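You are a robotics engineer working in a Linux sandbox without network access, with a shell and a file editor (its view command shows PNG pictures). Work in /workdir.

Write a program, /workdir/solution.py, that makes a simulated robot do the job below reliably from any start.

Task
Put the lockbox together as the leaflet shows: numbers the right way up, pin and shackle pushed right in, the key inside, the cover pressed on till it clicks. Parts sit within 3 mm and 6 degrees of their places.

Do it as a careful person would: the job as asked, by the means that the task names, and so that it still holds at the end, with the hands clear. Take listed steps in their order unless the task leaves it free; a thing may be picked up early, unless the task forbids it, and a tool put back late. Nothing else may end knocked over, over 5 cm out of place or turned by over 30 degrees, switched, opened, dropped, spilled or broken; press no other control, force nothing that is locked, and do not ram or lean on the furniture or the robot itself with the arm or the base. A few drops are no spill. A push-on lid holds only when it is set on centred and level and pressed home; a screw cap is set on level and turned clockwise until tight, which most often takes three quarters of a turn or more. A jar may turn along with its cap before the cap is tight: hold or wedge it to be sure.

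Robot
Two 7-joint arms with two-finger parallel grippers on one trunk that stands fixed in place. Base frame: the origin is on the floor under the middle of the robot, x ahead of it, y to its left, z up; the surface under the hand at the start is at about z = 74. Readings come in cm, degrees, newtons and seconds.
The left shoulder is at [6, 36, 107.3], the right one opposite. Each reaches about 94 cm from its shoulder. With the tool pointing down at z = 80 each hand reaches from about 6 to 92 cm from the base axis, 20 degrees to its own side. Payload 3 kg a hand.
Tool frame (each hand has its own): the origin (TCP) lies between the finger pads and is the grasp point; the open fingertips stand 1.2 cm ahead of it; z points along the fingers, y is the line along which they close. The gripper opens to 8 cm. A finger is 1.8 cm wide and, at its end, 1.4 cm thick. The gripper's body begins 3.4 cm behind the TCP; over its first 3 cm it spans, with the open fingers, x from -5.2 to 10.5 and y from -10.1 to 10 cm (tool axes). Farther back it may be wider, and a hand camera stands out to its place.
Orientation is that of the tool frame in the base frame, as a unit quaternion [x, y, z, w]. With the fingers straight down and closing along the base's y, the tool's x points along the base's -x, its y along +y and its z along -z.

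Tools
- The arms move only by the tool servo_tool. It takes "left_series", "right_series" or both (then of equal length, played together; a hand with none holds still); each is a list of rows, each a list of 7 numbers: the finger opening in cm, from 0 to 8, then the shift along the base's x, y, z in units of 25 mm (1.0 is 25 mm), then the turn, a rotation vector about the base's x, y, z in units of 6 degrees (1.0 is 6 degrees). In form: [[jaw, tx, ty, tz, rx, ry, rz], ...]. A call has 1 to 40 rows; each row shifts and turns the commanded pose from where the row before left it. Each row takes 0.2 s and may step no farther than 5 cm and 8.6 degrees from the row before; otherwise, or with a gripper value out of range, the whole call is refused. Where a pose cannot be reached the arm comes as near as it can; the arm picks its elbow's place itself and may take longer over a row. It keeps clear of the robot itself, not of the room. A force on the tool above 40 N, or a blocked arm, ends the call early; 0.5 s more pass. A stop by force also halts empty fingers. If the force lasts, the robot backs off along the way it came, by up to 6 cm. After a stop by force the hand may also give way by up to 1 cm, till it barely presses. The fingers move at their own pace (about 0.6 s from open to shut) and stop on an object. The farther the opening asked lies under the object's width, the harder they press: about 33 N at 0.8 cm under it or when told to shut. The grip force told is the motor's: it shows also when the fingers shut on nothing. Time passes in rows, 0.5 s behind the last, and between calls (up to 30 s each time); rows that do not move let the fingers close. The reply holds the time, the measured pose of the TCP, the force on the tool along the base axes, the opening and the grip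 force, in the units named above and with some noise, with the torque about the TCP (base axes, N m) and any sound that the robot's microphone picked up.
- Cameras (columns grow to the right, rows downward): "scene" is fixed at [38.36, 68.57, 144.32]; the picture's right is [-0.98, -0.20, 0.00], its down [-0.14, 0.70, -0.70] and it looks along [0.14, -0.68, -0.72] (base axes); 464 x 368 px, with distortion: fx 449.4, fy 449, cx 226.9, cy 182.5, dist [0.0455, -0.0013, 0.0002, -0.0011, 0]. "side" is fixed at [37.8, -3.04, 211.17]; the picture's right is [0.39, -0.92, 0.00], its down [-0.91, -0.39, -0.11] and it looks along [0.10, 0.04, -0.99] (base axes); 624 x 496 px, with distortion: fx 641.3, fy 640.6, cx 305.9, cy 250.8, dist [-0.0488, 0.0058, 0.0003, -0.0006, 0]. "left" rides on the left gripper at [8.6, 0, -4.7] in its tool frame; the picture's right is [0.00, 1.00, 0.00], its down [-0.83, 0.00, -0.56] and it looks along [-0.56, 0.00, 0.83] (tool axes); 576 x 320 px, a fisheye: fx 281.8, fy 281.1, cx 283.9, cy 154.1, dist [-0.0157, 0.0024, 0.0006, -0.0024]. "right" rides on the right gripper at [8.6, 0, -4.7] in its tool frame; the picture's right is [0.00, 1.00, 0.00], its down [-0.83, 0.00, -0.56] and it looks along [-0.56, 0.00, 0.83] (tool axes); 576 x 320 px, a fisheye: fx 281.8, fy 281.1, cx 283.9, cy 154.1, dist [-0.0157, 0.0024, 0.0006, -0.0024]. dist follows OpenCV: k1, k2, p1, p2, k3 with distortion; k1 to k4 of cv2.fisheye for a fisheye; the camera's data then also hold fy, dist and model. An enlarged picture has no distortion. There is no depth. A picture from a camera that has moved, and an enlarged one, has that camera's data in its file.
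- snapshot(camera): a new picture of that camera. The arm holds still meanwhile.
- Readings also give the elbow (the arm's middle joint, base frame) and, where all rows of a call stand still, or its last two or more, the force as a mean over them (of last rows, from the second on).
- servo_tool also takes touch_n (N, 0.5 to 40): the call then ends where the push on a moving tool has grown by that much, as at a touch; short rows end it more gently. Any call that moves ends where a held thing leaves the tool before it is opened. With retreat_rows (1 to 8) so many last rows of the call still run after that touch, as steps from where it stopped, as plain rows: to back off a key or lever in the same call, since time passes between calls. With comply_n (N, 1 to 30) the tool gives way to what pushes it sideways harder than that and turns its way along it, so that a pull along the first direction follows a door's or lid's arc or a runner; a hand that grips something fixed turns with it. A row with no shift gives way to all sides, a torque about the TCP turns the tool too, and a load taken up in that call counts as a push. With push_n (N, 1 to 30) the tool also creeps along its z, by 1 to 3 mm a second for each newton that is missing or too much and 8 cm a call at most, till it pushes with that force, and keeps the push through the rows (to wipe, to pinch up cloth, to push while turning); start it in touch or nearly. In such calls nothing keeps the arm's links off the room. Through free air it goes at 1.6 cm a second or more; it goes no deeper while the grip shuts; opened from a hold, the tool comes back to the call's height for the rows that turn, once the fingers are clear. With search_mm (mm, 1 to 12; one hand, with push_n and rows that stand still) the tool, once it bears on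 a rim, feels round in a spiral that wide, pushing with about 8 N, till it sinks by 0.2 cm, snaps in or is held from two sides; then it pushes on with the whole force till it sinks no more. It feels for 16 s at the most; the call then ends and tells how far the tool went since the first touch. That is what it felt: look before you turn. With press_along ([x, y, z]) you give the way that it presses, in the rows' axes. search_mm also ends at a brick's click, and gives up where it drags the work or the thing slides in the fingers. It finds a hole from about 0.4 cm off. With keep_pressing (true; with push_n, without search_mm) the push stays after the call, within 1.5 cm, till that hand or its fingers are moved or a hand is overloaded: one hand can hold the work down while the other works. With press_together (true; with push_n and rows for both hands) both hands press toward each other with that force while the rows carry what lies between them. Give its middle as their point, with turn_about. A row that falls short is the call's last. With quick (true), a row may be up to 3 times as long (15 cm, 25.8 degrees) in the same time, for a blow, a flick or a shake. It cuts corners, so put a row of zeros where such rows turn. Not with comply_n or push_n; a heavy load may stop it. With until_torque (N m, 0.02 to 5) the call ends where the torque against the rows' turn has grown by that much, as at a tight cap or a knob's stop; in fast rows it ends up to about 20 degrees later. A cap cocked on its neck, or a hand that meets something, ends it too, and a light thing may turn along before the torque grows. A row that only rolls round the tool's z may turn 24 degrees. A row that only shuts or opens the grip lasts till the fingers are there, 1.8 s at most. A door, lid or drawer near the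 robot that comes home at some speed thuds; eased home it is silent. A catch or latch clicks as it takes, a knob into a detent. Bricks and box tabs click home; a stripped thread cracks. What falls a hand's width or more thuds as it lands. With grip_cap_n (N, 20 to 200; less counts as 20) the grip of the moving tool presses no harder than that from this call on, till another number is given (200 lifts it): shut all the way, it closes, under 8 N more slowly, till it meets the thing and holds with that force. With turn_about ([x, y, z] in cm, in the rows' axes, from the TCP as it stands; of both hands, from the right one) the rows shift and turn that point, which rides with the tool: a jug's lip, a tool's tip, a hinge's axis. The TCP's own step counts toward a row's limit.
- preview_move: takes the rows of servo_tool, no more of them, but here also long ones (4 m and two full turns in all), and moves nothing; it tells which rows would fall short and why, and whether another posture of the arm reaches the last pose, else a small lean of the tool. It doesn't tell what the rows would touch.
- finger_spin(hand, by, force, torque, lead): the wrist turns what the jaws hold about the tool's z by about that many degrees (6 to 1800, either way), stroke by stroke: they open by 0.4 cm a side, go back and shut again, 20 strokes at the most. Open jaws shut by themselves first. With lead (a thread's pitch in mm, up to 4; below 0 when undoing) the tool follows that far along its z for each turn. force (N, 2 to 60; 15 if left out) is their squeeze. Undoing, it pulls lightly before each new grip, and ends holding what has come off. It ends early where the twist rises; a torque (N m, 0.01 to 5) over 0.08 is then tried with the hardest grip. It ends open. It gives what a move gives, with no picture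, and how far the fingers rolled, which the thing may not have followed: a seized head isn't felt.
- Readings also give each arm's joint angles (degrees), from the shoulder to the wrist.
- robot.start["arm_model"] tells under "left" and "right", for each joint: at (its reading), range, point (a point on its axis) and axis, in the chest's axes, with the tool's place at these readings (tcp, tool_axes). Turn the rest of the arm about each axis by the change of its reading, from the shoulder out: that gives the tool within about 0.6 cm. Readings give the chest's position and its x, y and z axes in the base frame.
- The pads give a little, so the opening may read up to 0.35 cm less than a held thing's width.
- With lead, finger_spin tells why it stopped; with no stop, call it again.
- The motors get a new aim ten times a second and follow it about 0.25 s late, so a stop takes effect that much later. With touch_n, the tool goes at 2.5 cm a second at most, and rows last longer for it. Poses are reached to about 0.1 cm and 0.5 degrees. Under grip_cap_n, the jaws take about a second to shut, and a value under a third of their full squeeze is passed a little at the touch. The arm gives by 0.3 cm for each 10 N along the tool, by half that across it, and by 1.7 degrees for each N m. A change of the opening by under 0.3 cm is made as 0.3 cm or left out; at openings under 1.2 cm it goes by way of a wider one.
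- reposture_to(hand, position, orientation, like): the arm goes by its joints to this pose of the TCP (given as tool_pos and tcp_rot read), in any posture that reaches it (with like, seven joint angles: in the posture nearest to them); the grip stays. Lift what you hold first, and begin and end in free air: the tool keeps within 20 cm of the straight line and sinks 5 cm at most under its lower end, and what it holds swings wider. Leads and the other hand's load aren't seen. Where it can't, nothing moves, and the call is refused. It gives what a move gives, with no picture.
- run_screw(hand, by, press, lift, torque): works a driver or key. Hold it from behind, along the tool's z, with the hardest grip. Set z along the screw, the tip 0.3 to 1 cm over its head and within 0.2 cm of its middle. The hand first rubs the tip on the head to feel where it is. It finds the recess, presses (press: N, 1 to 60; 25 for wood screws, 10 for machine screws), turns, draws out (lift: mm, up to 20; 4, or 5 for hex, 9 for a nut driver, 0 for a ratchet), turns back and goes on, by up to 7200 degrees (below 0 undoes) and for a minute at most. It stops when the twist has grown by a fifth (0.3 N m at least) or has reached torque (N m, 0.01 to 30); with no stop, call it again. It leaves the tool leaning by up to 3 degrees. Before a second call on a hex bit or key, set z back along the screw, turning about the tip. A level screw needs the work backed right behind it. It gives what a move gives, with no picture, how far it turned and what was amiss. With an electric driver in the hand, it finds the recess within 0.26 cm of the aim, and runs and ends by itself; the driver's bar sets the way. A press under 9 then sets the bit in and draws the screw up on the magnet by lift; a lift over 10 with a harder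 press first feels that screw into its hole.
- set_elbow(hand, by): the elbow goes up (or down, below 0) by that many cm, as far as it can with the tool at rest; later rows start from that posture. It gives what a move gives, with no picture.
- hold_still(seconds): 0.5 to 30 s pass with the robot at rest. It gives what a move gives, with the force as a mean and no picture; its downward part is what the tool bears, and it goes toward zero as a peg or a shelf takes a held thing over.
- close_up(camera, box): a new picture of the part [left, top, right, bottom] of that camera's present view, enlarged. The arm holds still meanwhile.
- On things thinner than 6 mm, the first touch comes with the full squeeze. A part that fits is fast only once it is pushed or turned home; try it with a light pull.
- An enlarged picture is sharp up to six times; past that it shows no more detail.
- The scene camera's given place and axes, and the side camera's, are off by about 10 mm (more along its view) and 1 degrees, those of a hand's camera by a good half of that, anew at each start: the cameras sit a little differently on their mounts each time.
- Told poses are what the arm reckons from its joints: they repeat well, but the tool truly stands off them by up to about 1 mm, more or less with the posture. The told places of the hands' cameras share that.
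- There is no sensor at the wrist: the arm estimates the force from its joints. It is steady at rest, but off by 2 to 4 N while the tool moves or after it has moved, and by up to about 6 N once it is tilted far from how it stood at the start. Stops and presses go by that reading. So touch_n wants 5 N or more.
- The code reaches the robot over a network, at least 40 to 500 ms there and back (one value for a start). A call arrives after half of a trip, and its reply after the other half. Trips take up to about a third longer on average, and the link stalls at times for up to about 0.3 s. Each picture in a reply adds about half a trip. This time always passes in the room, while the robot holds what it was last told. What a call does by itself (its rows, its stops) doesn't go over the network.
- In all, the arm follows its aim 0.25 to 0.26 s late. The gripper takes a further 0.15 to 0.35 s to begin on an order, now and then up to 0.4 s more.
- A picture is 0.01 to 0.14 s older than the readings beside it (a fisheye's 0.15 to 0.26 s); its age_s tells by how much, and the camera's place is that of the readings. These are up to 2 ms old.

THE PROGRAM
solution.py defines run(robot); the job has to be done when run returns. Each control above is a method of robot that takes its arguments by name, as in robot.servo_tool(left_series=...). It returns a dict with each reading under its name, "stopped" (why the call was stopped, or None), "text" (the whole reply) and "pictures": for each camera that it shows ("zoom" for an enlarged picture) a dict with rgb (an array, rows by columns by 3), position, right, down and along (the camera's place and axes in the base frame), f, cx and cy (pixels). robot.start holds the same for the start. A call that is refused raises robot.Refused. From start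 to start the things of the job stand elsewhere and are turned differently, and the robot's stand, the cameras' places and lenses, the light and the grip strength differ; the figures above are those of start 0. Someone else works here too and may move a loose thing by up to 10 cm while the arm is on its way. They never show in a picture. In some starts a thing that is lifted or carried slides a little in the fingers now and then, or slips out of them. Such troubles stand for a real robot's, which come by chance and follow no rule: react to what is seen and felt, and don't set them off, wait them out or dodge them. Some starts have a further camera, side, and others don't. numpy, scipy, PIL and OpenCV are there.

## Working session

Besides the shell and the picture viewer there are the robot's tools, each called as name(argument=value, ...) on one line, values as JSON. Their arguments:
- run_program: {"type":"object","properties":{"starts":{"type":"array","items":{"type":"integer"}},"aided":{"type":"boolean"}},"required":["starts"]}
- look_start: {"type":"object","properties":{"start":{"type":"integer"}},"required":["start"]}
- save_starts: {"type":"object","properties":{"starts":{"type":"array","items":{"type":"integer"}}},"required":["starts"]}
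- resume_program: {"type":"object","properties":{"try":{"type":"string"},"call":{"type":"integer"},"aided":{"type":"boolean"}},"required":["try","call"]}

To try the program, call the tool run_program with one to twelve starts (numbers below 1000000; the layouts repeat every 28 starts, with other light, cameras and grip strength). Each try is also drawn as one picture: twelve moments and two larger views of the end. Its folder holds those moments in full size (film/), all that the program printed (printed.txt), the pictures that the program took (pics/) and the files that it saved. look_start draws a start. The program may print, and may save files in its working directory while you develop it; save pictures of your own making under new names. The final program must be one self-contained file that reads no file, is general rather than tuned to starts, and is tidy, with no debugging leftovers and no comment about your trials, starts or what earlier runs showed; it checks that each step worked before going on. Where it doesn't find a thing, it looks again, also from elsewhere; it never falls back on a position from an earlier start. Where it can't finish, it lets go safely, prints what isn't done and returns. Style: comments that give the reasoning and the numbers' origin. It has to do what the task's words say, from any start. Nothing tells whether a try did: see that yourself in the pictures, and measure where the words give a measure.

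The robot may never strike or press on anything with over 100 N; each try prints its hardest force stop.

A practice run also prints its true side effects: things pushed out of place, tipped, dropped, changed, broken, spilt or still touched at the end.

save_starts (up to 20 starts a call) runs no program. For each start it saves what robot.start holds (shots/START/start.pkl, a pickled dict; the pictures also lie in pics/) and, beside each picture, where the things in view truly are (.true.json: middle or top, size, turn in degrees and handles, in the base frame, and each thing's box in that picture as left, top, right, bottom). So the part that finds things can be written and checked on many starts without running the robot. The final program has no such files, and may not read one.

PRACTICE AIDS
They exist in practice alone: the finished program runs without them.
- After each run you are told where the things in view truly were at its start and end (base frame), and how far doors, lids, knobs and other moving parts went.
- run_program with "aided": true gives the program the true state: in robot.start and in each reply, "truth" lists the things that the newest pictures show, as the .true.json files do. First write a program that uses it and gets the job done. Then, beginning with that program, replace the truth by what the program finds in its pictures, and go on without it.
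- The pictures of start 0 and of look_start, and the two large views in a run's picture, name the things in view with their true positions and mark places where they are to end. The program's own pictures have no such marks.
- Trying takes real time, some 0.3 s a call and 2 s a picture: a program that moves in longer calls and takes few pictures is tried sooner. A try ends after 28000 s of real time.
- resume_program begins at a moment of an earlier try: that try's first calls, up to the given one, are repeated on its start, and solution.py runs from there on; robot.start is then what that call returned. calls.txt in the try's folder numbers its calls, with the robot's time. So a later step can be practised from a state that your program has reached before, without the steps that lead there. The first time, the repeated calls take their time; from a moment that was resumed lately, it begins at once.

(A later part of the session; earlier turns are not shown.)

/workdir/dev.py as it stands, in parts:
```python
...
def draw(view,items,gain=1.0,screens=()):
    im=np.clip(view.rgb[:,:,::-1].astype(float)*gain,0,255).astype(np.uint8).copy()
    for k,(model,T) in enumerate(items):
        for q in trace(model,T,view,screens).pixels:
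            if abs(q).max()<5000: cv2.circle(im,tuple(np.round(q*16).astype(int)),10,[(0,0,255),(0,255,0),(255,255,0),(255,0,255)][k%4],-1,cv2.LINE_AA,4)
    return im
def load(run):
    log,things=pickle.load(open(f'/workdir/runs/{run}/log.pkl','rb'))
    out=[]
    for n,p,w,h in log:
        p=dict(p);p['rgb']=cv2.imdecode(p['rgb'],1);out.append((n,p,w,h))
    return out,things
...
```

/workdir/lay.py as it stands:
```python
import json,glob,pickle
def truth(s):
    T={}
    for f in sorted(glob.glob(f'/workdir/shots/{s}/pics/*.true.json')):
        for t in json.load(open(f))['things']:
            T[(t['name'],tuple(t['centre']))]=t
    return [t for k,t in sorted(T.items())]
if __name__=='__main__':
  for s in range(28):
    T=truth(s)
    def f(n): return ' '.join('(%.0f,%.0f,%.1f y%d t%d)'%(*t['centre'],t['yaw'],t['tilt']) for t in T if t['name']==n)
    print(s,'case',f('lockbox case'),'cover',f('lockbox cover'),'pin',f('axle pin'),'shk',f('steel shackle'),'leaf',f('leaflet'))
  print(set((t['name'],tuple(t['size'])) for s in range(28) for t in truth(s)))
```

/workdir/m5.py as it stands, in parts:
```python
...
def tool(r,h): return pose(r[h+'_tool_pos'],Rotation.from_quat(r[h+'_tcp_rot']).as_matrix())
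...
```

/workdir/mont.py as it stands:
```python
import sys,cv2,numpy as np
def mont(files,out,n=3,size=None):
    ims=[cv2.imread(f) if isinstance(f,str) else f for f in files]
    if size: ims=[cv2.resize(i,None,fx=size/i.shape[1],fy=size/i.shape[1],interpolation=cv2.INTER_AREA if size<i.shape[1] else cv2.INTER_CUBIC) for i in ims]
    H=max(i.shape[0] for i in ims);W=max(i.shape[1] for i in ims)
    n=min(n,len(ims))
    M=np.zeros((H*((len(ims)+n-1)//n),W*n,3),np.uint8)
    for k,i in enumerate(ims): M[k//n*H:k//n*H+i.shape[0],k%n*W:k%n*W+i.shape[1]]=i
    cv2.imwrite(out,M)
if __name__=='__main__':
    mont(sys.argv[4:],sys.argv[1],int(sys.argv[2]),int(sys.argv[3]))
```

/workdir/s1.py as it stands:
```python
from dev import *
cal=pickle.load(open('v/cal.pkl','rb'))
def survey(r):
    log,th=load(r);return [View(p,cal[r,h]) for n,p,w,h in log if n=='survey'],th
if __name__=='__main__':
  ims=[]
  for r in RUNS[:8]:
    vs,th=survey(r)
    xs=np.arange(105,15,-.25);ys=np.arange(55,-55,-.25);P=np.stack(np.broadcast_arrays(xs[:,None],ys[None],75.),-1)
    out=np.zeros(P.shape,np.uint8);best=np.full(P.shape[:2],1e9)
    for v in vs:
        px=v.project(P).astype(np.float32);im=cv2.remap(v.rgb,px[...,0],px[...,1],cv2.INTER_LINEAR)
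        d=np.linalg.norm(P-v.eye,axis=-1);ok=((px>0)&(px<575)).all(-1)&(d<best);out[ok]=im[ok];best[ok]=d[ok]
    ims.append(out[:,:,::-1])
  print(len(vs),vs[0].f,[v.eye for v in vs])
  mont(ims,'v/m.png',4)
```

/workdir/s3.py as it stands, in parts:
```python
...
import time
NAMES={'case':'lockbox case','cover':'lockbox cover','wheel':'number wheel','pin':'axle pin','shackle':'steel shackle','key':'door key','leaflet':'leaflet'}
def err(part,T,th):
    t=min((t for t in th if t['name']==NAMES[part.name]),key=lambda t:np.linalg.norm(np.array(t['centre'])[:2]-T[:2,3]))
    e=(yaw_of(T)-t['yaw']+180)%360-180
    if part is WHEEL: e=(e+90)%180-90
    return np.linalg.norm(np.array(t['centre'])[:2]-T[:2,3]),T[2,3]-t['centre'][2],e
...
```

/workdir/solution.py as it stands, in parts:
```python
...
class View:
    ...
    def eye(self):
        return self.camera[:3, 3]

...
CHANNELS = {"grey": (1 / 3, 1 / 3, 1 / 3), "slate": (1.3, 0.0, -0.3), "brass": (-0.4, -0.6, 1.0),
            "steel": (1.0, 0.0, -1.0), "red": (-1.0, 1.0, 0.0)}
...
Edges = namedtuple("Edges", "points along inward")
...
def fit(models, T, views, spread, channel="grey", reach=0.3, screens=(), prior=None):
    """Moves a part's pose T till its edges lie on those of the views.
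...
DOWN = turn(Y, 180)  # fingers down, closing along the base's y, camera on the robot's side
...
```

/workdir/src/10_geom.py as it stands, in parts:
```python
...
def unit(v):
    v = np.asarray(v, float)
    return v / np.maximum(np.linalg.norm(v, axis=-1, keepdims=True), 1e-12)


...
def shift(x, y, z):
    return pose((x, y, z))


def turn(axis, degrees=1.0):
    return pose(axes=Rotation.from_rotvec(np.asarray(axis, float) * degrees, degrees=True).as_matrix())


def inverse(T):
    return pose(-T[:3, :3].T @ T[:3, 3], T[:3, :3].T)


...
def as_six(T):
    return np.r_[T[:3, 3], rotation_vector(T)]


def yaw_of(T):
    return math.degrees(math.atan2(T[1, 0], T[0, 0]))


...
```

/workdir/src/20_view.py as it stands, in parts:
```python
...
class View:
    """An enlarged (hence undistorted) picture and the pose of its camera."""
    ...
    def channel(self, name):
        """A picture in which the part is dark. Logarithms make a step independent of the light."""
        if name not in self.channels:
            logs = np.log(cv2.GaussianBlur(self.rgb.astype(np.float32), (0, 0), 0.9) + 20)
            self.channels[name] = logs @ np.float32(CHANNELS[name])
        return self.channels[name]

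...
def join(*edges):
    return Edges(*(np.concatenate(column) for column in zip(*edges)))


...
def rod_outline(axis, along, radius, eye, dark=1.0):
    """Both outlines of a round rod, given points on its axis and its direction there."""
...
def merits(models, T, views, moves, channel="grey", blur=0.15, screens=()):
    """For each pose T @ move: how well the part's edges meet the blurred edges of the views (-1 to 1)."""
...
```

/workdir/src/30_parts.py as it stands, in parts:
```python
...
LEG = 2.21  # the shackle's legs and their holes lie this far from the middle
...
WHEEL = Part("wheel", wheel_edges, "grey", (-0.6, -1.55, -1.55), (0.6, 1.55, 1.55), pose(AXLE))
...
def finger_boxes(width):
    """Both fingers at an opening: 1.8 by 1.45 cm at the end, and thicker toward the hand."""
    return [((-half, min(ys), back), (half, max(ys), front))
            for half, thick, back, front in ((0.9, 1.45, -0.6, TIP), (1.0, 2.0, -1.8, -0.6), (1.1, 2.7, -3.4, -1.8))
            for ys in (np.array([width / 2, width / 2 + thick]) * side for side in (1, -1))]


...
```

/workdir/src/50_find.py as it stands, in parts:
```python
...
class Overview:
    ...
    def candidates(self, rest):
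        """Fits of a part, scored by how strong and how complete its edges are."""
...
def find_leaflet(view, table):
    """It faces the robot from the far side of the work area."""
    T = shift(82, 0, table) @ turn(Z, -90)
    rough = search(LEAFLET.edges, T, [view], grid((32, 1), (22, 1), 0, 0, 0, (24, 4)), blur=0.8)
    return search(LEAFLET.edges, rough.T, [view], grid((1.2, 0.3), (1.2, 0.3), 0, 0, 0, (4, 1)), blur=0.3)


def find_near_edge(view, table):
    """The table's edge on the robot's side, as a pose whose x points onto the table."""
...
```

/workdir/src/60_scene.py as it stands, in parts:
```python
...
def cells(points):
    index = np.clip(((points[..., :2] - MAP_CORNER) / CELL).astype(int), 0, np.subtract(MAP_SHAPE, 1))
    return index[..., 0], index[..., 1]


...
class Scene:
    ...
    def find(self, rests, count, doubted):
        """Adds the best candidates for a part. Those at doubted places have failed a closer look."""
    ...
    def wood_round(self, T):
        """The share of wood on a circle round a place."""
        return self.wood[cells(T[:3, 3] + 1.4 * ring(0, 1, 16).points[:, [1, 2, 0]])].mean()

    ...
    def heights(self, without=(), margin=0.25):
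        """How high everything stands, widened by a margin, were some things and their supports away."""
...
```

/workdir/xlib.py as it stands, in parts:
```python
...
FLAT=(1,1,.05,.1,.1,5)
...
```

View /workdir/v/m.png

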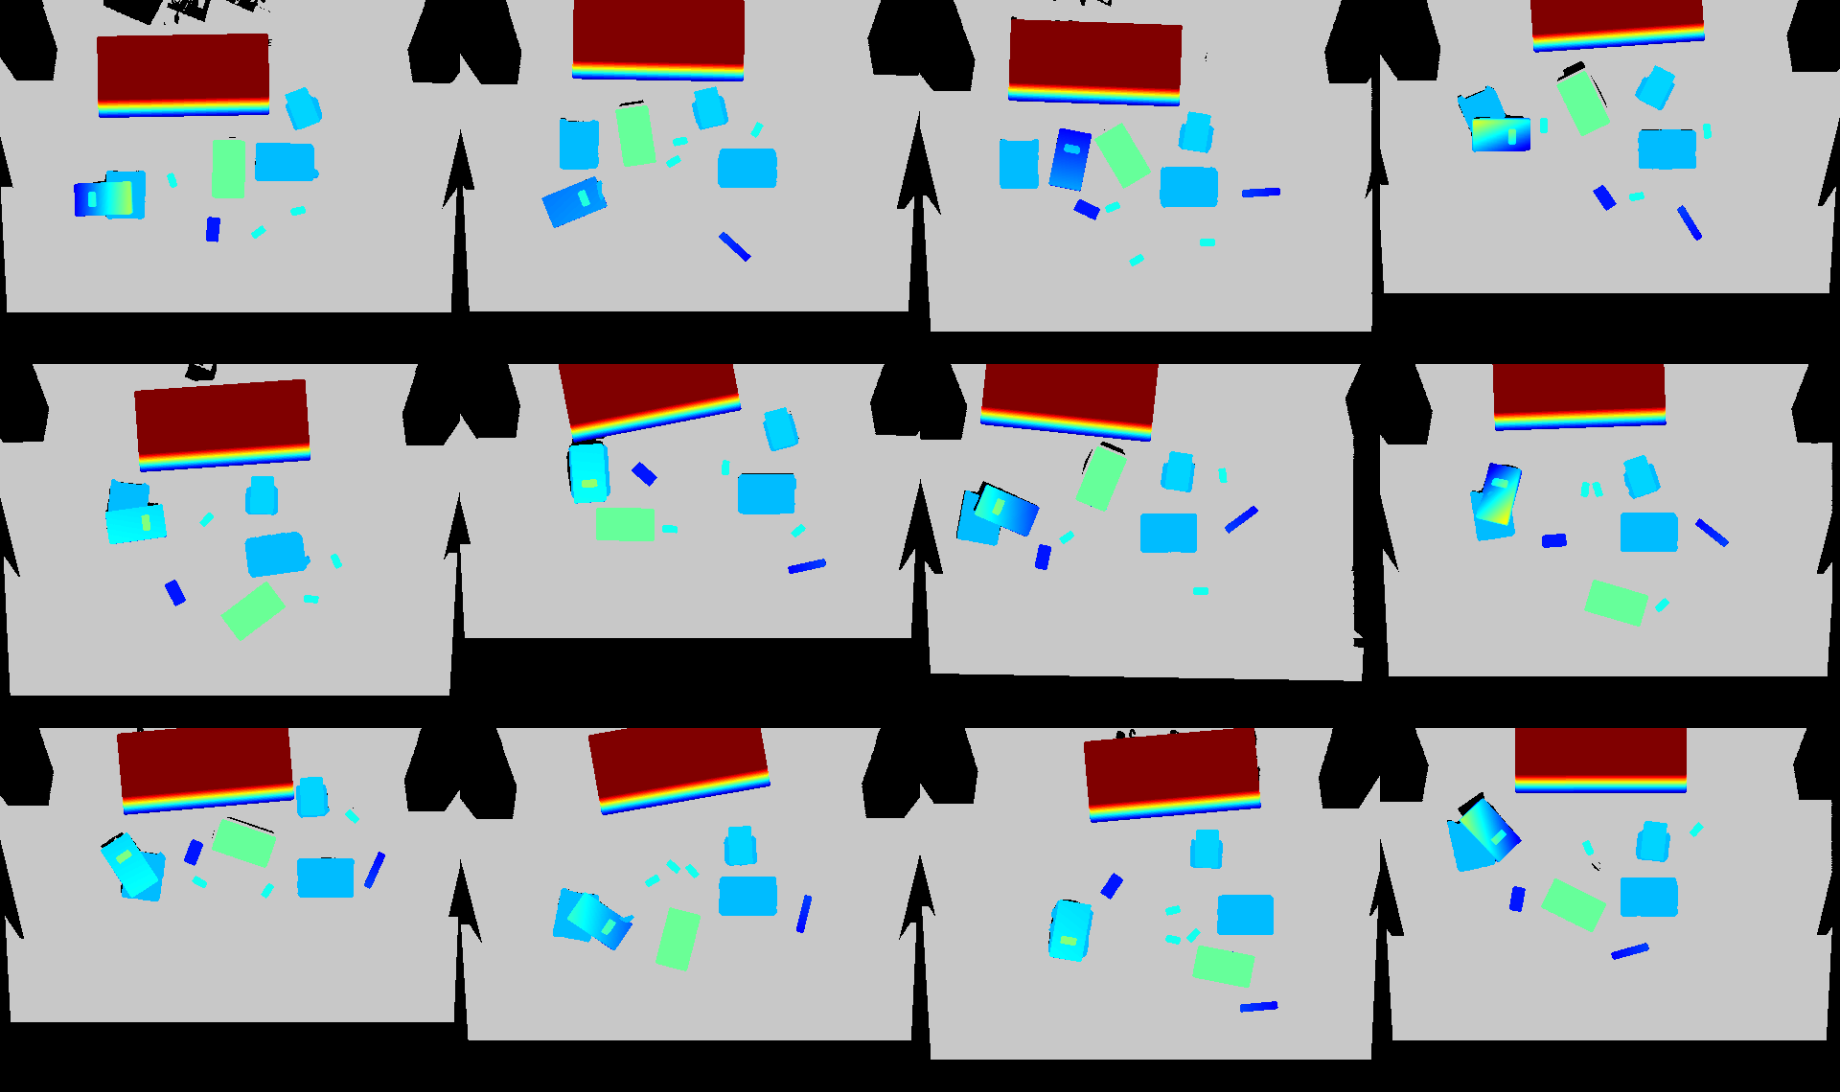

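```bash
cd /workdir && cat > s4.py <<'E'
from s3 import *
r=sys.argv[1]
vs,th=survey(r)
f=find_leaflet(vs[3],74);e=find_near_edge(vs[4],74)
sc=Scene([vs[i] for i in(1,2,4,5,7,8)],f.T,e,74.)
for rests,n in(([CASE_STANDING],1),([COVER_LYING],1),([KEY_LYING],1),([PIN_LYING],1),([SHACKLE_ON_BLOCK],1)): sc.find(rests,n,[])
ims=[]
for i,o in enumerate(sc.overviews):
    c=list(o.candidates(WHEEL_STANDING))
    for T,s,_ in c:
        if s>.2: print(i,T[:3,3],round(yaw_of(T)),round(s,2),sc.wood_round(T))
    im=draw(o.view,[(WHEEL.edges,x.T) for x in c if x.score>.3]);im[~o.untaken]//=2;ims.append(im)
mont(ims,'v/m.png',3)
E
python3 s4.py 010_start11
```

```text
1 [68.84   3.409 75.55 ] 139 0.28 0.0
1 [73.664  5.671 75.55 ] 113 0.41 0.0
1 [77.198 40.296 75.55 ] 96 0.21 0.8125
1 [91.242 22.974 75.55 ] 84 0.31 0.0
1 [92.782 22.778 75.55 ] 85 0.32 0.0
1 [90.416 23.313 75.55 ] 95 0.22 0.0
3 [63.88  11.525 75.55 ] 154 0.27 0.0
3 [59.777  3.402 75.55 ] 154 0.22 0.0
3 [63.006  9.725 75.55 ] 155 0.27 0.0
3 [68.87   3.505 75.55 ] 136 0.28 0.0
3 [75.938 -8.083 75.55 ] 84 0.28 0.6875
3 [73.998 -7.881 75.551] 87 0.26 0.6875
3 [74.005  5.81  75.55 ] 117 0.24 0.0
3 [ 78.407 -22.499  75.55 ] 46 0.29 0.0
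5 [ 71.8   -14.332  75.55 ] 76 0.23 0.5625
5 [ 73.487 -14.773  75.55 ] 82 0.21 0.5625
5 [ 75.719 -14.998  75.55 ] 73 0.21 0.5625
5 [ 78.468 -22.542  75.549] 49 0.45 0.0
5 [ 90.995 -17.894  75.55 ] 94 0.27 0.0
```

View /workdir/v/m.png

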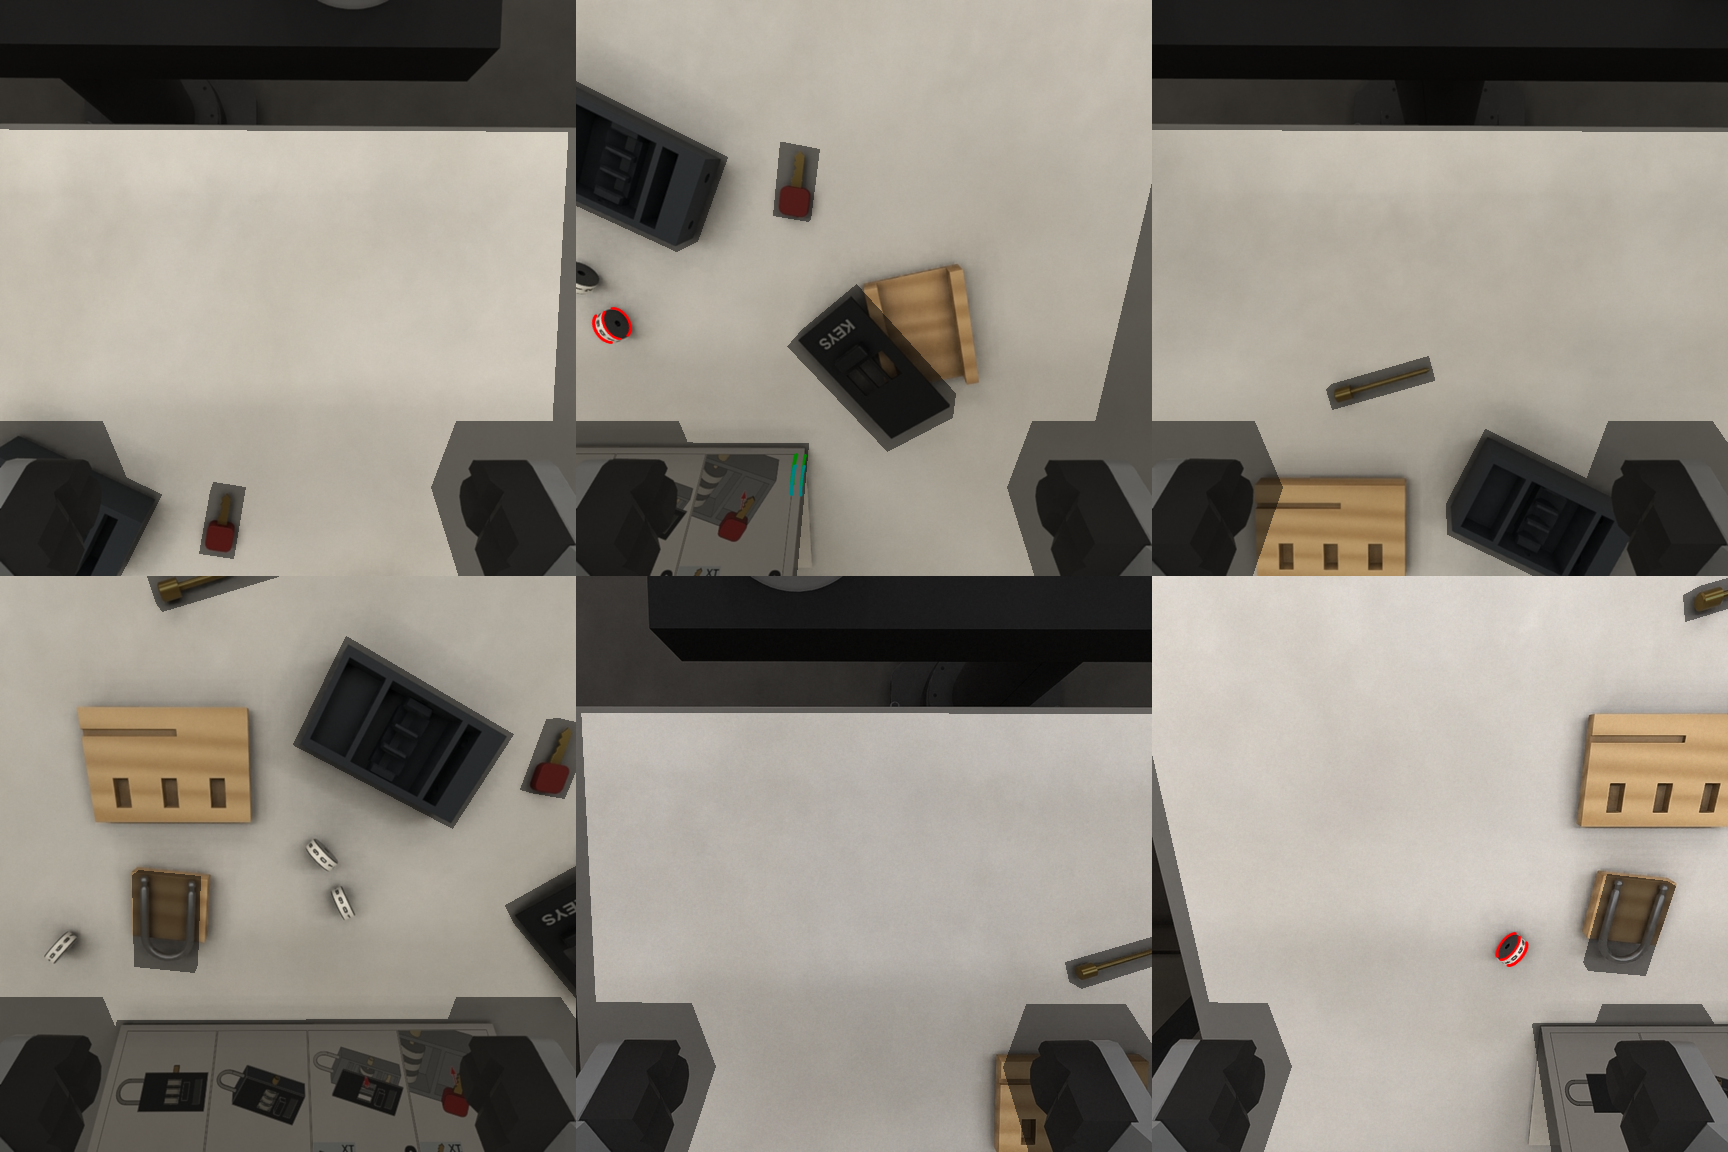

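```bash
cd /workdir && cat > s4.py <<'E'
from s3 import *
for r in RUNS[int(sys.argv[1])::2]:
  vs,th=survey(r)
  f=find_leaflet(vs[3],74);e=find_near_edge(vs[4],74)
  sc=Scene([vs[i] for i in(1,2,4,5,7,8)],f.T,e,74.)
  for rests,n in(([CASE_STANDING],1),([COVER_LYING],1),([KEY_LYING],1),([PIN_LYING],1),([SHACKLE_ON_BLOCK],1)): sc.find(rests,n,[])
  h=sc.heights()
  tr={};fa=[]
  for i,o in enumerate(sc.overviews):
    for T,s,_ in o.candidates(WHEEL_STANDING):
        m=merits(WHEEL.edges,T,[o.view],np.eye(4)[None],'grey',.07,o.hand)[0];sc2=fit(WHEEL.edges,T,[o.view],FLAT,'grey',.05,o.hand).score
        row=(round(float(m*(.5+.5*sc2)),2),round(float(s),2),round(float(m),2),round(float(sc2),2),bool(h[cells(T[:3,3])]>74))
        if err(WHEEL,T,th)[0]<.8: tr.setdefault(tuple(np.round(min((t['centre'] for t in th if t['name']=='number wheel'),key=lambda c:np.linalg.norm(c-T[:3,3])))),[]).append(row)
        else: fa.append(row)
  print(r,'true',[max(v) for v in tr.values()],'false',max(fa,default=0),max([x for x in fa if not x[-1]],default=0),flush=True)
E
export OMP_NUM_THREADS=1; (python3 s4.py 0 & python3 s4.py 1; wait)
```

```text
009_start1 true [(0.44, 0.43, 0.5, 0.76, False), (0.48, 0.45, 0.51, 0.88, False), (0.44, 0.25, 0.47, 0.9, False)] false (0.23, 0.25, 0.3, 0.57, True) (0.2, 0.18, 0.26, 0.53, False)
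009_start0 true [(0.51, 0.47, 0.53, 0.91, False), (0.44, 0.45, 0.49, 0.78, False), (0.55, 0.46, 0.58, 0.89, False)] false (0.27, 0.21, 0.36, 0.51, True) (0.2, 0.22, 0.31, 0.33, False)
010_start3 true [(0.4, 0.43, 0.47, 0.72, False), (0.4, 0.41, 0.47, 0.68, False), (0.4, 0.41, 0.47, 0.7, False)] false (0.21, 0.24, 0.26, 0.58, True) (0.18, 0.19, 0.25, 0.43, False)
010_start2 true [(0.31, 0.33, 0.33, 0.89, False), (0.51, 0.5, 0.52, 0.97, False), (0.48, 0.47, 0.5, 0.92, False)] false (0.34, 0.23, 0.45, 0.52, False) (0.34, 0.23, 0.45, 0.52, False)
010_start5 true [(0.42, 0.44, 0.49, 0.73, False), (0.4, 0.43, 0.47, 0.7, False), (0.42, 0.44, 0.48, 0.76, False)] false (0.23, 0.25, 0.25, 0.83, True) (0.15, 0.17, 0.21, 0.45, False)
010_start4 true [(0.48, 0.47, 0.49, 0.98, False), (0.52, 0.39, 0.52, 0.98, False), (0.45, 0.37, 0.45, 0.99, False)] false (0.32, 0.31, 0.36, 0.74, True) (0.2, 0.19, 0.26, 0.55, False)
010_start7 true [(0.43, 0.44, 0.49, 0.75, False), (0.4, 0.42, 0.47, 0.71, False), (0.47, 0.46, 0.52, 0.82, False)] false (0.24, 0.22, 0.28, 0.72, True) (0.13, 0.15, 0.18, 0.37, False)
010_start6 true [(0.45, 0.46, 0.52, 0.75, False), (0.51, 0.5, 0.51, 0.97, False), (0.42, 0.43, 0.49, 0.73, False)] false (0.21, 0.27, 0.27, 0.6, False) (0.21, 0.27, 0.27, 0.6, False)
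010_start9 true [(0.45, 0.45, 0.52, 0.73, False), (0.46, 0.45, 0.51, 0.78, False), (0.42, 0.4, 0.45, 0.84, False)] false (0.23, 0.29, 0.29, 0.55, True) (0.2, 0.2, 0.29, 0.39, False)
010_start8 true [(0.51, 0.48, 0.53, 0.93, False), (0.48, 0.43, 0.48, 1.0, False), (0.4, 0.41, 0.47, 0.69, False)] false (0.26, 0.22, 0.31, 0.68, True) (0.25, 0.24, 0.32, 0.6, False)
010_start11 true [(0.39, 0.28, 0.43, 0.81, False), (0.41, 0.41, 0.48, 0.72, False), (0.43, 0.45, 0.49, 0.75, False)] false (0.29, 0.32, 0.31, 0.89, True) (0.15, 0.14, 0.23, 0.31, False)
010_start13 true [(0.44, 0.45, 0.5, 0.76, False), (0.5, 0.51, 0.5, 1.0, False), (0.61, 0.48, 0.63, 0.93, False)] false (0.36, 0.25, 0.48, 0.52, False) (0.36, 0.25, 0.48, 0.52, False)
010_start10 true [(0.44, 0.42, 0.5, 0.76, False), (0.42, 0.42, 0.48, 0.76, False), (0.49, 0.5, 0.52, 0.89, False)] false (0.37, 0.24, 0.47, 0.57, True) (0.29, 0.24, 0.33, 0.75, False)
010_start12 true [(0.59, 0.43, 0.6, 0.97, False), (0.55, 0.48, 0.55, 0.97, False), (0.45, 0.45, 0.51, 0.77, False)] false (0.39, 0.31, 0.46, 0.69, False) (0.39, 0.31, 0.46, 0.69, False)
```

```bash
cd /workdir && ls runs/023_start13 runs/026_start13 runs/027_start13 runs/028_start13; cat runs/028_start13/printed.txt | tail -22; cat runs/023_start13/printed.txt | head -30; python3 mont.py v/m.png 4 460 runs/023_start13/n0[1-8]*.jpg
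```

```text
runs/023_start13:
calls.txt
film
film.png
n01_shackle.jpg
n02_held.jpg
n03_held.jpg
n04_held.jpg
n05_held.jpg
n06_held.jpg
n07_held.jpg
n08_case.jpg
n09_held.jpg
n10_in.jpg
n11_in.jpg
pics
printed.txt
solution.py
state.pkl

runs/026_start13:
calls.txt
film
film.png
n01_in.jpg
n02_case.jpg
n03_slot.jpg
pics
printed.txt
solution.py
state.pkl

runs/027_start13:
calls.txt
film
film.png
n01_key.jpg
n02_held.jpg
n03_case.jpg
n04_key.jpg
n05_cover.jpg
n06_held.jpg
n07_case.jpg
n08_above.jpg
n09_on.jpg
pics
printed.txt
solution.py
state.pkl

runs/028_start13:
calls.txt
film
film.png
pics
printed.txt
solution.py
[-0.02 -2.6   2.86] [-2.07 -3.18 -7.8 ] ['stops so far: 1, the hardest at 41 N']
[-0.03 -2.6   3.  ] [-0.79 -1.06 -8.7 ] ['stops so far: 1, the hardest at 41 N']
[ 0.01 -2.6   3.14] [-1.78  0.78 -8.7 ] ['stops so far: 1, the hardest at 41 N']
[ 0.01 -2.64  3.29] [-1.28  0.71 -7.3 ] ['stops so far: 1, the hardest at 41 N']
[ 0.01 -2.6   3.48] [-2.63  0.36 -7.4 ] ['stops so far: 1, the hardest at 41 N']
lockbox case [-0.07 -0.27 -0.99] -0.07463616615146407 7
lockbox cover [-0.06  0.01  1.01] -0.07463616615146407 7
[ 0.01 -2.67  3.42] [-1.14 -1.84 -4.5 ] ['stops so far: 1, the hardest at 41 N']
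[ 0.03 -2.62  3.19] [-1.64 -3.46 -4.1 ] ['stops so far: 1, the hardest at 41 N']
[ 0.03 -2.67  3.03] [-2.2  -1.48 -3.1 ] ['stops so far: 1, the hardest at 41 N']
press 4.5
[0.03 4.59 1.65] [-0.06 -4.31  9.4 ] ['stops so far: 1, the hardest at 41 N']
[0.03 4.59 1.65] [ 0.51 -6.72 17.7 ] ['stops so far: 1, the hardest at 41 N']
[0.02 4.59 1.65] [ 1.52 -6.01 25.4 ] ['stops so far: 1, the hardest at 41 N']
[0.02 4.59 1.65] [ 2.02 -8.35 34.2 ] ['stops so far: 1, the hardest at 41 N']
press -5.2
[ 0.06 -5.2   1.66] [-0.91  0.21  7.6 ] ['stops so far: 1, the hardest at 41 N']
[ 0.06 -5.2   1.66] [-0.12 -1.84 17.7 ] ['stops so far: 1, the hardest at 41 N']
[ 0.06 -5.2   1.66] [ 0.46 -3.96 28.3 ] ['stops so far: 1, the hardest at 41 N']
[ 0.06 -5.18  1.65] [ 1.11 -6.01 38.5 ] ['stops so far: 1, the hardest at 41 N']
lockbox case [-0.07 -0.27 -1.89] -0.07463616615146407 0
lockbox cover [-0.06 -0.27  0.11] -0.07463616615146407 0
shackle 0.6428571428571429 [ 77.16 -21.56  76.19   0.    -0.   -75.29]
touch [-0.06 -0.05  0.03  0.24 -0.08 -0.24] [2.5 0.8 0.1] stopped in row 13 (r
at F [ 3.1 -0.7 -0.2] w 7.02 grip 0.1 stop None []
open in hand 0.72 [ 0.01 -0.15  0.01 -0.19 -0.22  0.2 ]
grip F [ 3.1 -0.7 -0.3] w 5.11 grip 28.0 stop None []
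shut in hand 0.64 [ 0.01 -0.15  0.03 -0.02 -0.15  0.26]
lift1 in hand 0.63 [ 0.01 -0.15 -0.   -0.22  0.18  0.24]
lift9 in hand 0.1 [ 0.02 -0.03 -0.04 -0.15 -0.12  0.36]
site in hand 0.18 [ 0.04  0.01 -0.04 -0.26  0.36 -0.28]
in hand 0.17 [ 0.    0.03 -0.    0.    0.    0.24]
case 0.9763313609467456 [ 0.19 -0.15  0.04 -0.   -0.    0.01]
front in hand 0.13 [ 0.02  0.01 -0.02  0.04 -0.04 -0.03]
lockbox case [-0.07  0.11 -1.8 ] -0.18879520264883354 0
steel shackle [-0.17 12.13 -1.7 ] -0.18879520264883354 0
0 [ 0.01  2.18  0.   -0.09 -0.02  0.13] [ 0.    0.57 -1.3 ] None
lockbox case [-0.07  0.11 -1.8 ] -0.18879520264883354 0
steel shackle [-0.11 10.5  -1.7 ] -0.18879520264883354 0
[ 0.02 11.61 -0.97] [ 0.71  2.12 -1.  ] []
[ 0.01 11.39 -0.98] [ 0.29  2.26 -1.  ] []
[ 0.   11.18 -0.97] [ 1.35  1.9  -0.4 ] []
[-0.   10.96 -0.98] [ 0.64  1.34 -0.8 ] []
[ 0.   10.77 -0.97] [ 1.28  1.83 -0.5 ] []
[ 0.   10.58 -0.96] [ 0.07  0.92 -0.8 ] []
[ 0.01 10.37 -0.97] [-0.21  1.06 -0.6 ] []
[-0.01 10.17 -0.96] [ 0.92  0.77 -0.6 ] []
[ 0.01 10.   -0.98] [ 1.56  1.83 -0.1 ] []
[ 0.01  9.78 -0.96] [-0.7   2.55 -0.5 ] []
[-0.01  9.78 -0.96] [0.73 5.94 0.1 ] []
[ 0.01  9.57 -0.98] [ 0.02  5.8  -0.4 ] []
[-0.02  9.36 -0.93] [ 0.52  6.29 -0.3 ] []
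```

View /workdir/v/m.png

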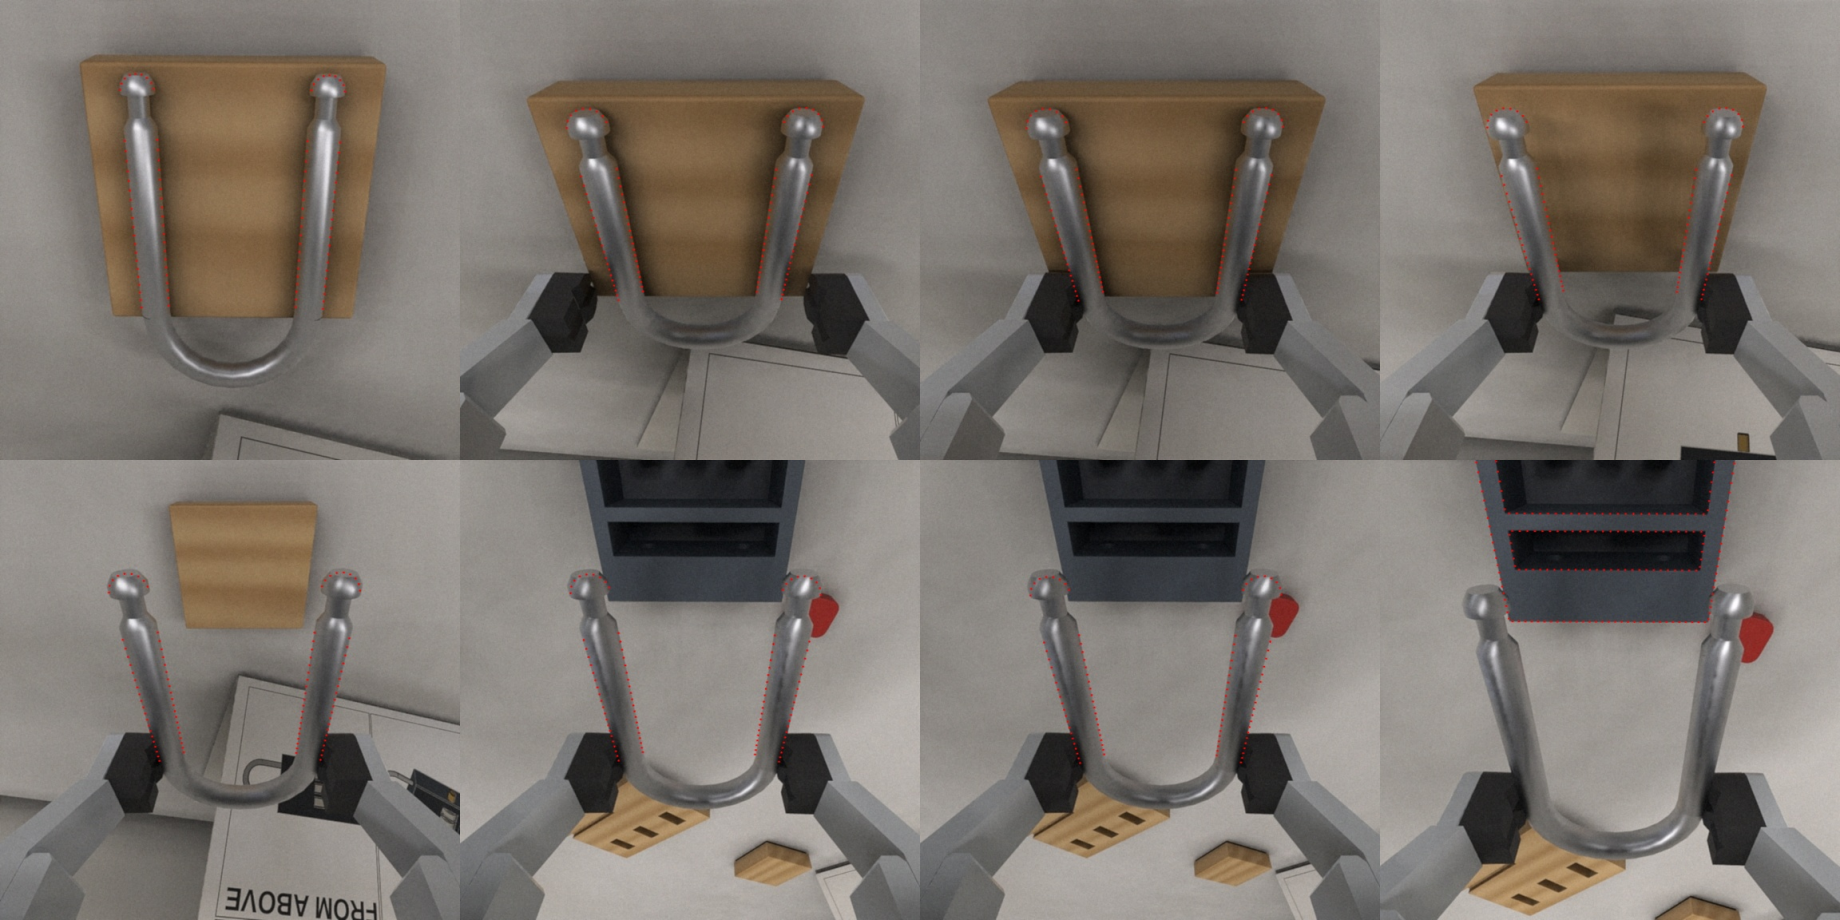

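```bash
cd /workdir && ls runs/023_start13/pics | head -40; cat runs/023_start13/pics/$(ls runs/023_start13/pics | grep json | head -1); cat runs/027_start13/printed.txt | tail -22; cat m6.py | head -40
```

```text
231_zoom.json
231_zoom.png
239_zoom.json
239_zoom.png
247_zoom.json
247_zoom.png
250_zoom.json
250_zoom.png
254_zoom.json
254_zoom.png
258_zoom.json
258_zoom.png
263_zoom.json
263_zoom.png
264_zoom.json
264_zoom.png
265_zoom.json
265_zoom.png
271_zoom.json
271_zoom.png
272_right.json
272_right.png
276_zoom.json
276_zoom.png
277_right.json
277_right.png
294_zoom.json
294_zoom.png
295_right.json
295_right.png
{"position": [38.77, 4.08, 90.9], "right": [0.7075, -0.7067, -0.0003], "down": [-0.5846, -0.5854, 0.5619], "along": [-0.3972, -0.3973, -0.8273], "f": 594.3, "cx": 309.6, "cy": 370.9, "age_s": 0.246}grip F [ 1.4  1.9 -0.2] w 1.26 grip 27.9 stop None []
in hand 0.79 [-0.06  0.02  0.02  0.35 -0.07  0.14]
case 0.9645390070921985 [ 0.13 -0.14  0.04  0.   -0.02 -0.06]
lockbox case [-0.07  0.15 -1.89] -0.07463616615146407 0
lockbox cover [0.08 0.15 2.11] -0.07463616615146407 0
aim [ 0.16 -2.63  3.77]
[ 0.13 -2.63  3.59] [-1.13  0.14 -0.9 ] []
[ 0.12 -2.64  3.34] [-0.49  1.2   1.7 ] []
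[ 0.14 -2.66  3.16] [-2.47 -1.62  2.5 ] []
[ 0.12 -2.65  2.95] [-1.55  0.28  0.7 ] []
[ 0.08 -2.67  2.76] [-0.42  0.99  0.8 ] []
[ 0.08 -2.67  2.57] [-1.7  -0.28 -0.1 ] []
[ 0.1  -2.7   2.35] [-1.48  0.07  1.6 ] []
[ 0.12 -2.7   2.16] [-1.7  -0.42  0.7 ] []
[ 0.07 -2.67  1.95] [-2.12  0.43  1.  ] []
[ 0.08 -2.65  1.9 ] [-2.33 -1.48  4.9 ] []
[ 0.06 -2.61  1.89] [-1.68 -0.85  8.3 ] []
[ 0.05 -2.58  1.87] [-2.17 -3.6  13.8 ] []
[ 0.05 -2.62  1.76] [-5.35 -4.38 18.11] ['heard: snap']
[ 0.05 -2.62  1.76] [-4.78 -4.38 23.71] []
lockbox case [ 0.    0.08 -1.89] -0.07463616615146407 0
lockbox cover [0.01 0.08 0.11] -0.07463616615146407 0
from dev import *
from scipy.optimize import least_squares
log=pickle.load(open('runs/006_start9/log.pkl','rb'))
MOUNT=shift(8.58,0,-4.765)@turn(Y,-34.2)@turn(Z,90)
L={n:(p,r) for n,p,r in log}
cal=pickle.load(open('v/cal9.pkl','rb'))
exec([l for l in open('m5.py').read().split('\n# corners')[1].split('\nfor n')[0].split('\n',1)][1])
for n,ob in picks.items():
    o=[]
    for h,w,s,uv in ob:
        p,r=L['f_%s_%d_%d'%(h,w,s)];v=View(p);v.camera=MOUNT@cal[h]
        d=v.rays(np.array(uv)*576/450);x=.88 if n in 'ADE' else -.88
        P=v.eye+d*(x-v.eye[0])/d[0];o.append(P*[1,s,1]-[0,w/2,0])
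    print(n,*np.round(o,2))
def ln(a,b,i):
    a,b=np.array(a),np.array(b);sh=np.linspace(.1,.9,14)[:,None];return Edges(a+sh*(b-a),unit(b-a)+0*sh,i+0*sh)
def pads(d,w):
    E=[]
    x,yo,zb,zt,xt,yt,yb=d;yi=.2
    for s in(1,-1):
        P=lambda a,b,c:(a,s*(w/2+b),c)
        E+=[ln(P(x,yo,zb),P(x,yt,zt),-Y*s),ln(P(x,yo,zb),P(-x,yb,zb),-Y*s),ln(P(-x,yb,zb),P(-x,yi,zb),X),ln(P(x,yt,zt),P(x,yi,zt),-Z)]
    return join(*E)
ims=[]
for h in('left','right'):
    vs=[];ws=[]
    for w in (8,5,2):
        for s in(-1,1):
            p,r=L['f_%s_%d_%d'%(h,w,s)];v=View(p);v.camera=MOUNT@cal[h];vs.append(v);ws.append(r[h+'_width'])
    d=np.array([.88,1.0,-.55,1.1,.88,1.0,.9]);T=np.eye(4)
    for r in (25,20,12,6,3,3):
        Ms=[]
        for v,w in zip(vs,ws):
            t=trace(lambda e:pads(d,w),T,v,());o,sl,ins=find_edges(v,'grey',t,r);Ms.append((t.pixels+t.normals*o[:,None],t.normals,ins&(sl>.012)))
        def res(x):
            out=[((v.project(carry(as_pose(x[7:]),pads(x[:7],w).points))-q)*n).sum(1)[ok] for v,w,(q,n,ok) in zip(vs,ws,Ms)]
            return np.concatenate(out+[(x[:7]-d)*.1,x[7:]*[10,.1,10,.01,.01,.01]*(1 if r<10 else 100)])
        s=least_squares(res,np.r_[d,as_six(T)],loss='cauchy',f_scale=r/4);d=s.x[:7];T=as_pose(s.x[7:]);print(h,np.median(abs(s.fun)).round(2),s.x)
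    ims+=[draw(vs[i],[(lambda e:pads(d,ws[i]),T)]) for i in(0,5)]
mont(ims,'v/a.png',4,450)
```

```bash
cd /workdir && cat >> dev.py <<'E'
import json
def pic(run,n,corr=np.eye(4)):
    p=json.load(open(f'/workdir/runs/{run}/pics/{n}_zoom.json'));p['rgb']=cv2.imread(f'/workdir/runs/{run}/pics/{n}_zoom.png')[:,:,::-1].copy();return View(p,corr)
E
cat > t1.py <<'E'
from dev import *
st=pickle.load(open('runs/023_start13/state.pkl','rb'));c=st['R']
vs=[pic('023_start13',n,c) for n in(250,254,258,263,271,276)]
G=shift(0,1.2,.88)@turn(Z,90)@DOWN
def model(d):
    def edges(eye):
        r,yb,rn,yk,rk=d
        found=[]
        for x in (LEG,-LEG):
            found.append(rod_outline(x*X+np.linspace(-3.1,1.6,20)[:,None]*Y,Y,r,eye))
            found.append(rod_outline(x*X+np.linspace(-3.85,-3.6,3)[:,None]*Y,Y,rn,eye))
            knob=np.array([x,yk,0]);sight=unit(eye-knob);ahead=unit(sight*sight[1]-Y)
            angle=np.radians(np.linspace(-90,90,13))[:,None];out=np.cos(angle)*ahead+np.sin(angle)*np.cross(ahead,sight)
            found.append(Edges(knob+rk*out,np.cross(sight,out),-out))
        a=np.radians(np.linspace(10,170,24))[:,None];out=np.cos(a)*X+np.sin(a)*Y
        found.append(rod_outline(yb*Y+LEG*out,np.cross(Z,out),r,eye))
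        return join(*found)
    return edges
d0=[.39,1.9,.25,-4.3,.39]
ims=[]
for w in((1/3,1/3,1/3),(1.3,0,-.3),(1.6,0,-.6),(2,0,-1)):
    CHANNELS['t']=w
    for v in vs:
        v.channels={};T=v.tool@inverse(G);sc=[(v.tool,*b) for b in finger_boxes(5.1)]
        f=fit(model(d0),T,[v],(.1,.3,.3,3,1,1),'t',.2,sc);f=fit(model(d0),f.T,[v],(.1,.3,.3,3,1,1),'t',.06,sc,prior=T)
        print(w[0],round(f.score,2),as_six(inverse(T)@f.T))
        if w[0]==1.6:
            ch=v.channel('t');g=np.uint8(np.clip((ch-np.median(ch))*200+160,0,255));im=draw(v,[(model(d0),f.T)],screens=sc);ims+=[im,cv2.cvtColor(g,cv2.COLOR_GRAY2BGR)]
mont(ims,'v/m.png',4,480)
E
python3 t1.py
```

```text
0.3333333333333333 0.5 [ 0.053 -0.019 -0.255  1.247  0.095  0.132]
0.3333333333333333 0.34 [ 0.021 -0.023 -0.132 -0.575  0.016  0.285]
0.3333333333333333 0.73 [ 0.03  -0.096 -0.043 -1.067 -0.341 -0.149]
0.3333333333333333 0.76 [ 0.026 -0.094 -0.04  -1.104 -0.159 -0.095]
0.3333333333333333 0.56 [-0.009 -0.269 -0.096  0.989 -0.241 -0.762]
0.3333333333333333 0.41 [ 0.003 -0.175 -0.061 -0.349 -0.126 -0.498]
1.3 0.43 [-0.084 -0.12  -0.035 -0.779 -0.227 -0.247]
1.3 0.47 [ 0.03  -0.064 -0.099 -0.771  0.128  0.238]
1.3 0.7 [ 0.037 -0.09  -0.055 -0.972 -0.315 -0.126]
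1.3 0.78 [ 0.026 -0.092 -0.043 -1.062 -0.186 -0.076]
1.3 0.58 [-0.006 -0.262 -0.095  0.916 -0.235 -0.72 ]
1.3 0.43 [ 0.015 -0.175 -0.023 -0.941 -0.152 -0.174]
1.6 0.41 [-0.09   0.055 -0.057 -2.041 -0.377 -0.343]
1.6 0.52 [ 0.028 -0.091 -0.085 -0.768  0.042  0.259]
1.6 0.71 [ 0.038 -0.09  -0.056 -0.971 -0.303 -0.125]
1.6 0.79 [ 0.026 -0.091 -0.043 -1.044 -0.191 -0.071]
1.6 0.49 [ 0.011 -0.125 -0.085 -0.301 -0.132 -0.552]
1.6 0.44 [ 0.014 -0.174 -0.023 -0.968 -0.171 -0.191]
2 0.36 [-0.032 -0.015 -0.037 -2.016 -0.423  0.132]
2 0.52 [ 0.007 -0.108 -0.042 -1.203  0.06   0.207]
2 0.72 [ 0.035 -0.093 -0.048 -1.07  -0.28  -0.16 ]
2 0.8 [ 0.026 -0.091 -0.042 -1.044 -0.205 -0.084]
2 0.53 [-0.004 -0.139 -0.111  0.207 -0.265 -0.673]
2 0.42 [ 0.012 -0.238 -0.027 -0.429 -0.144 -0.253]
```

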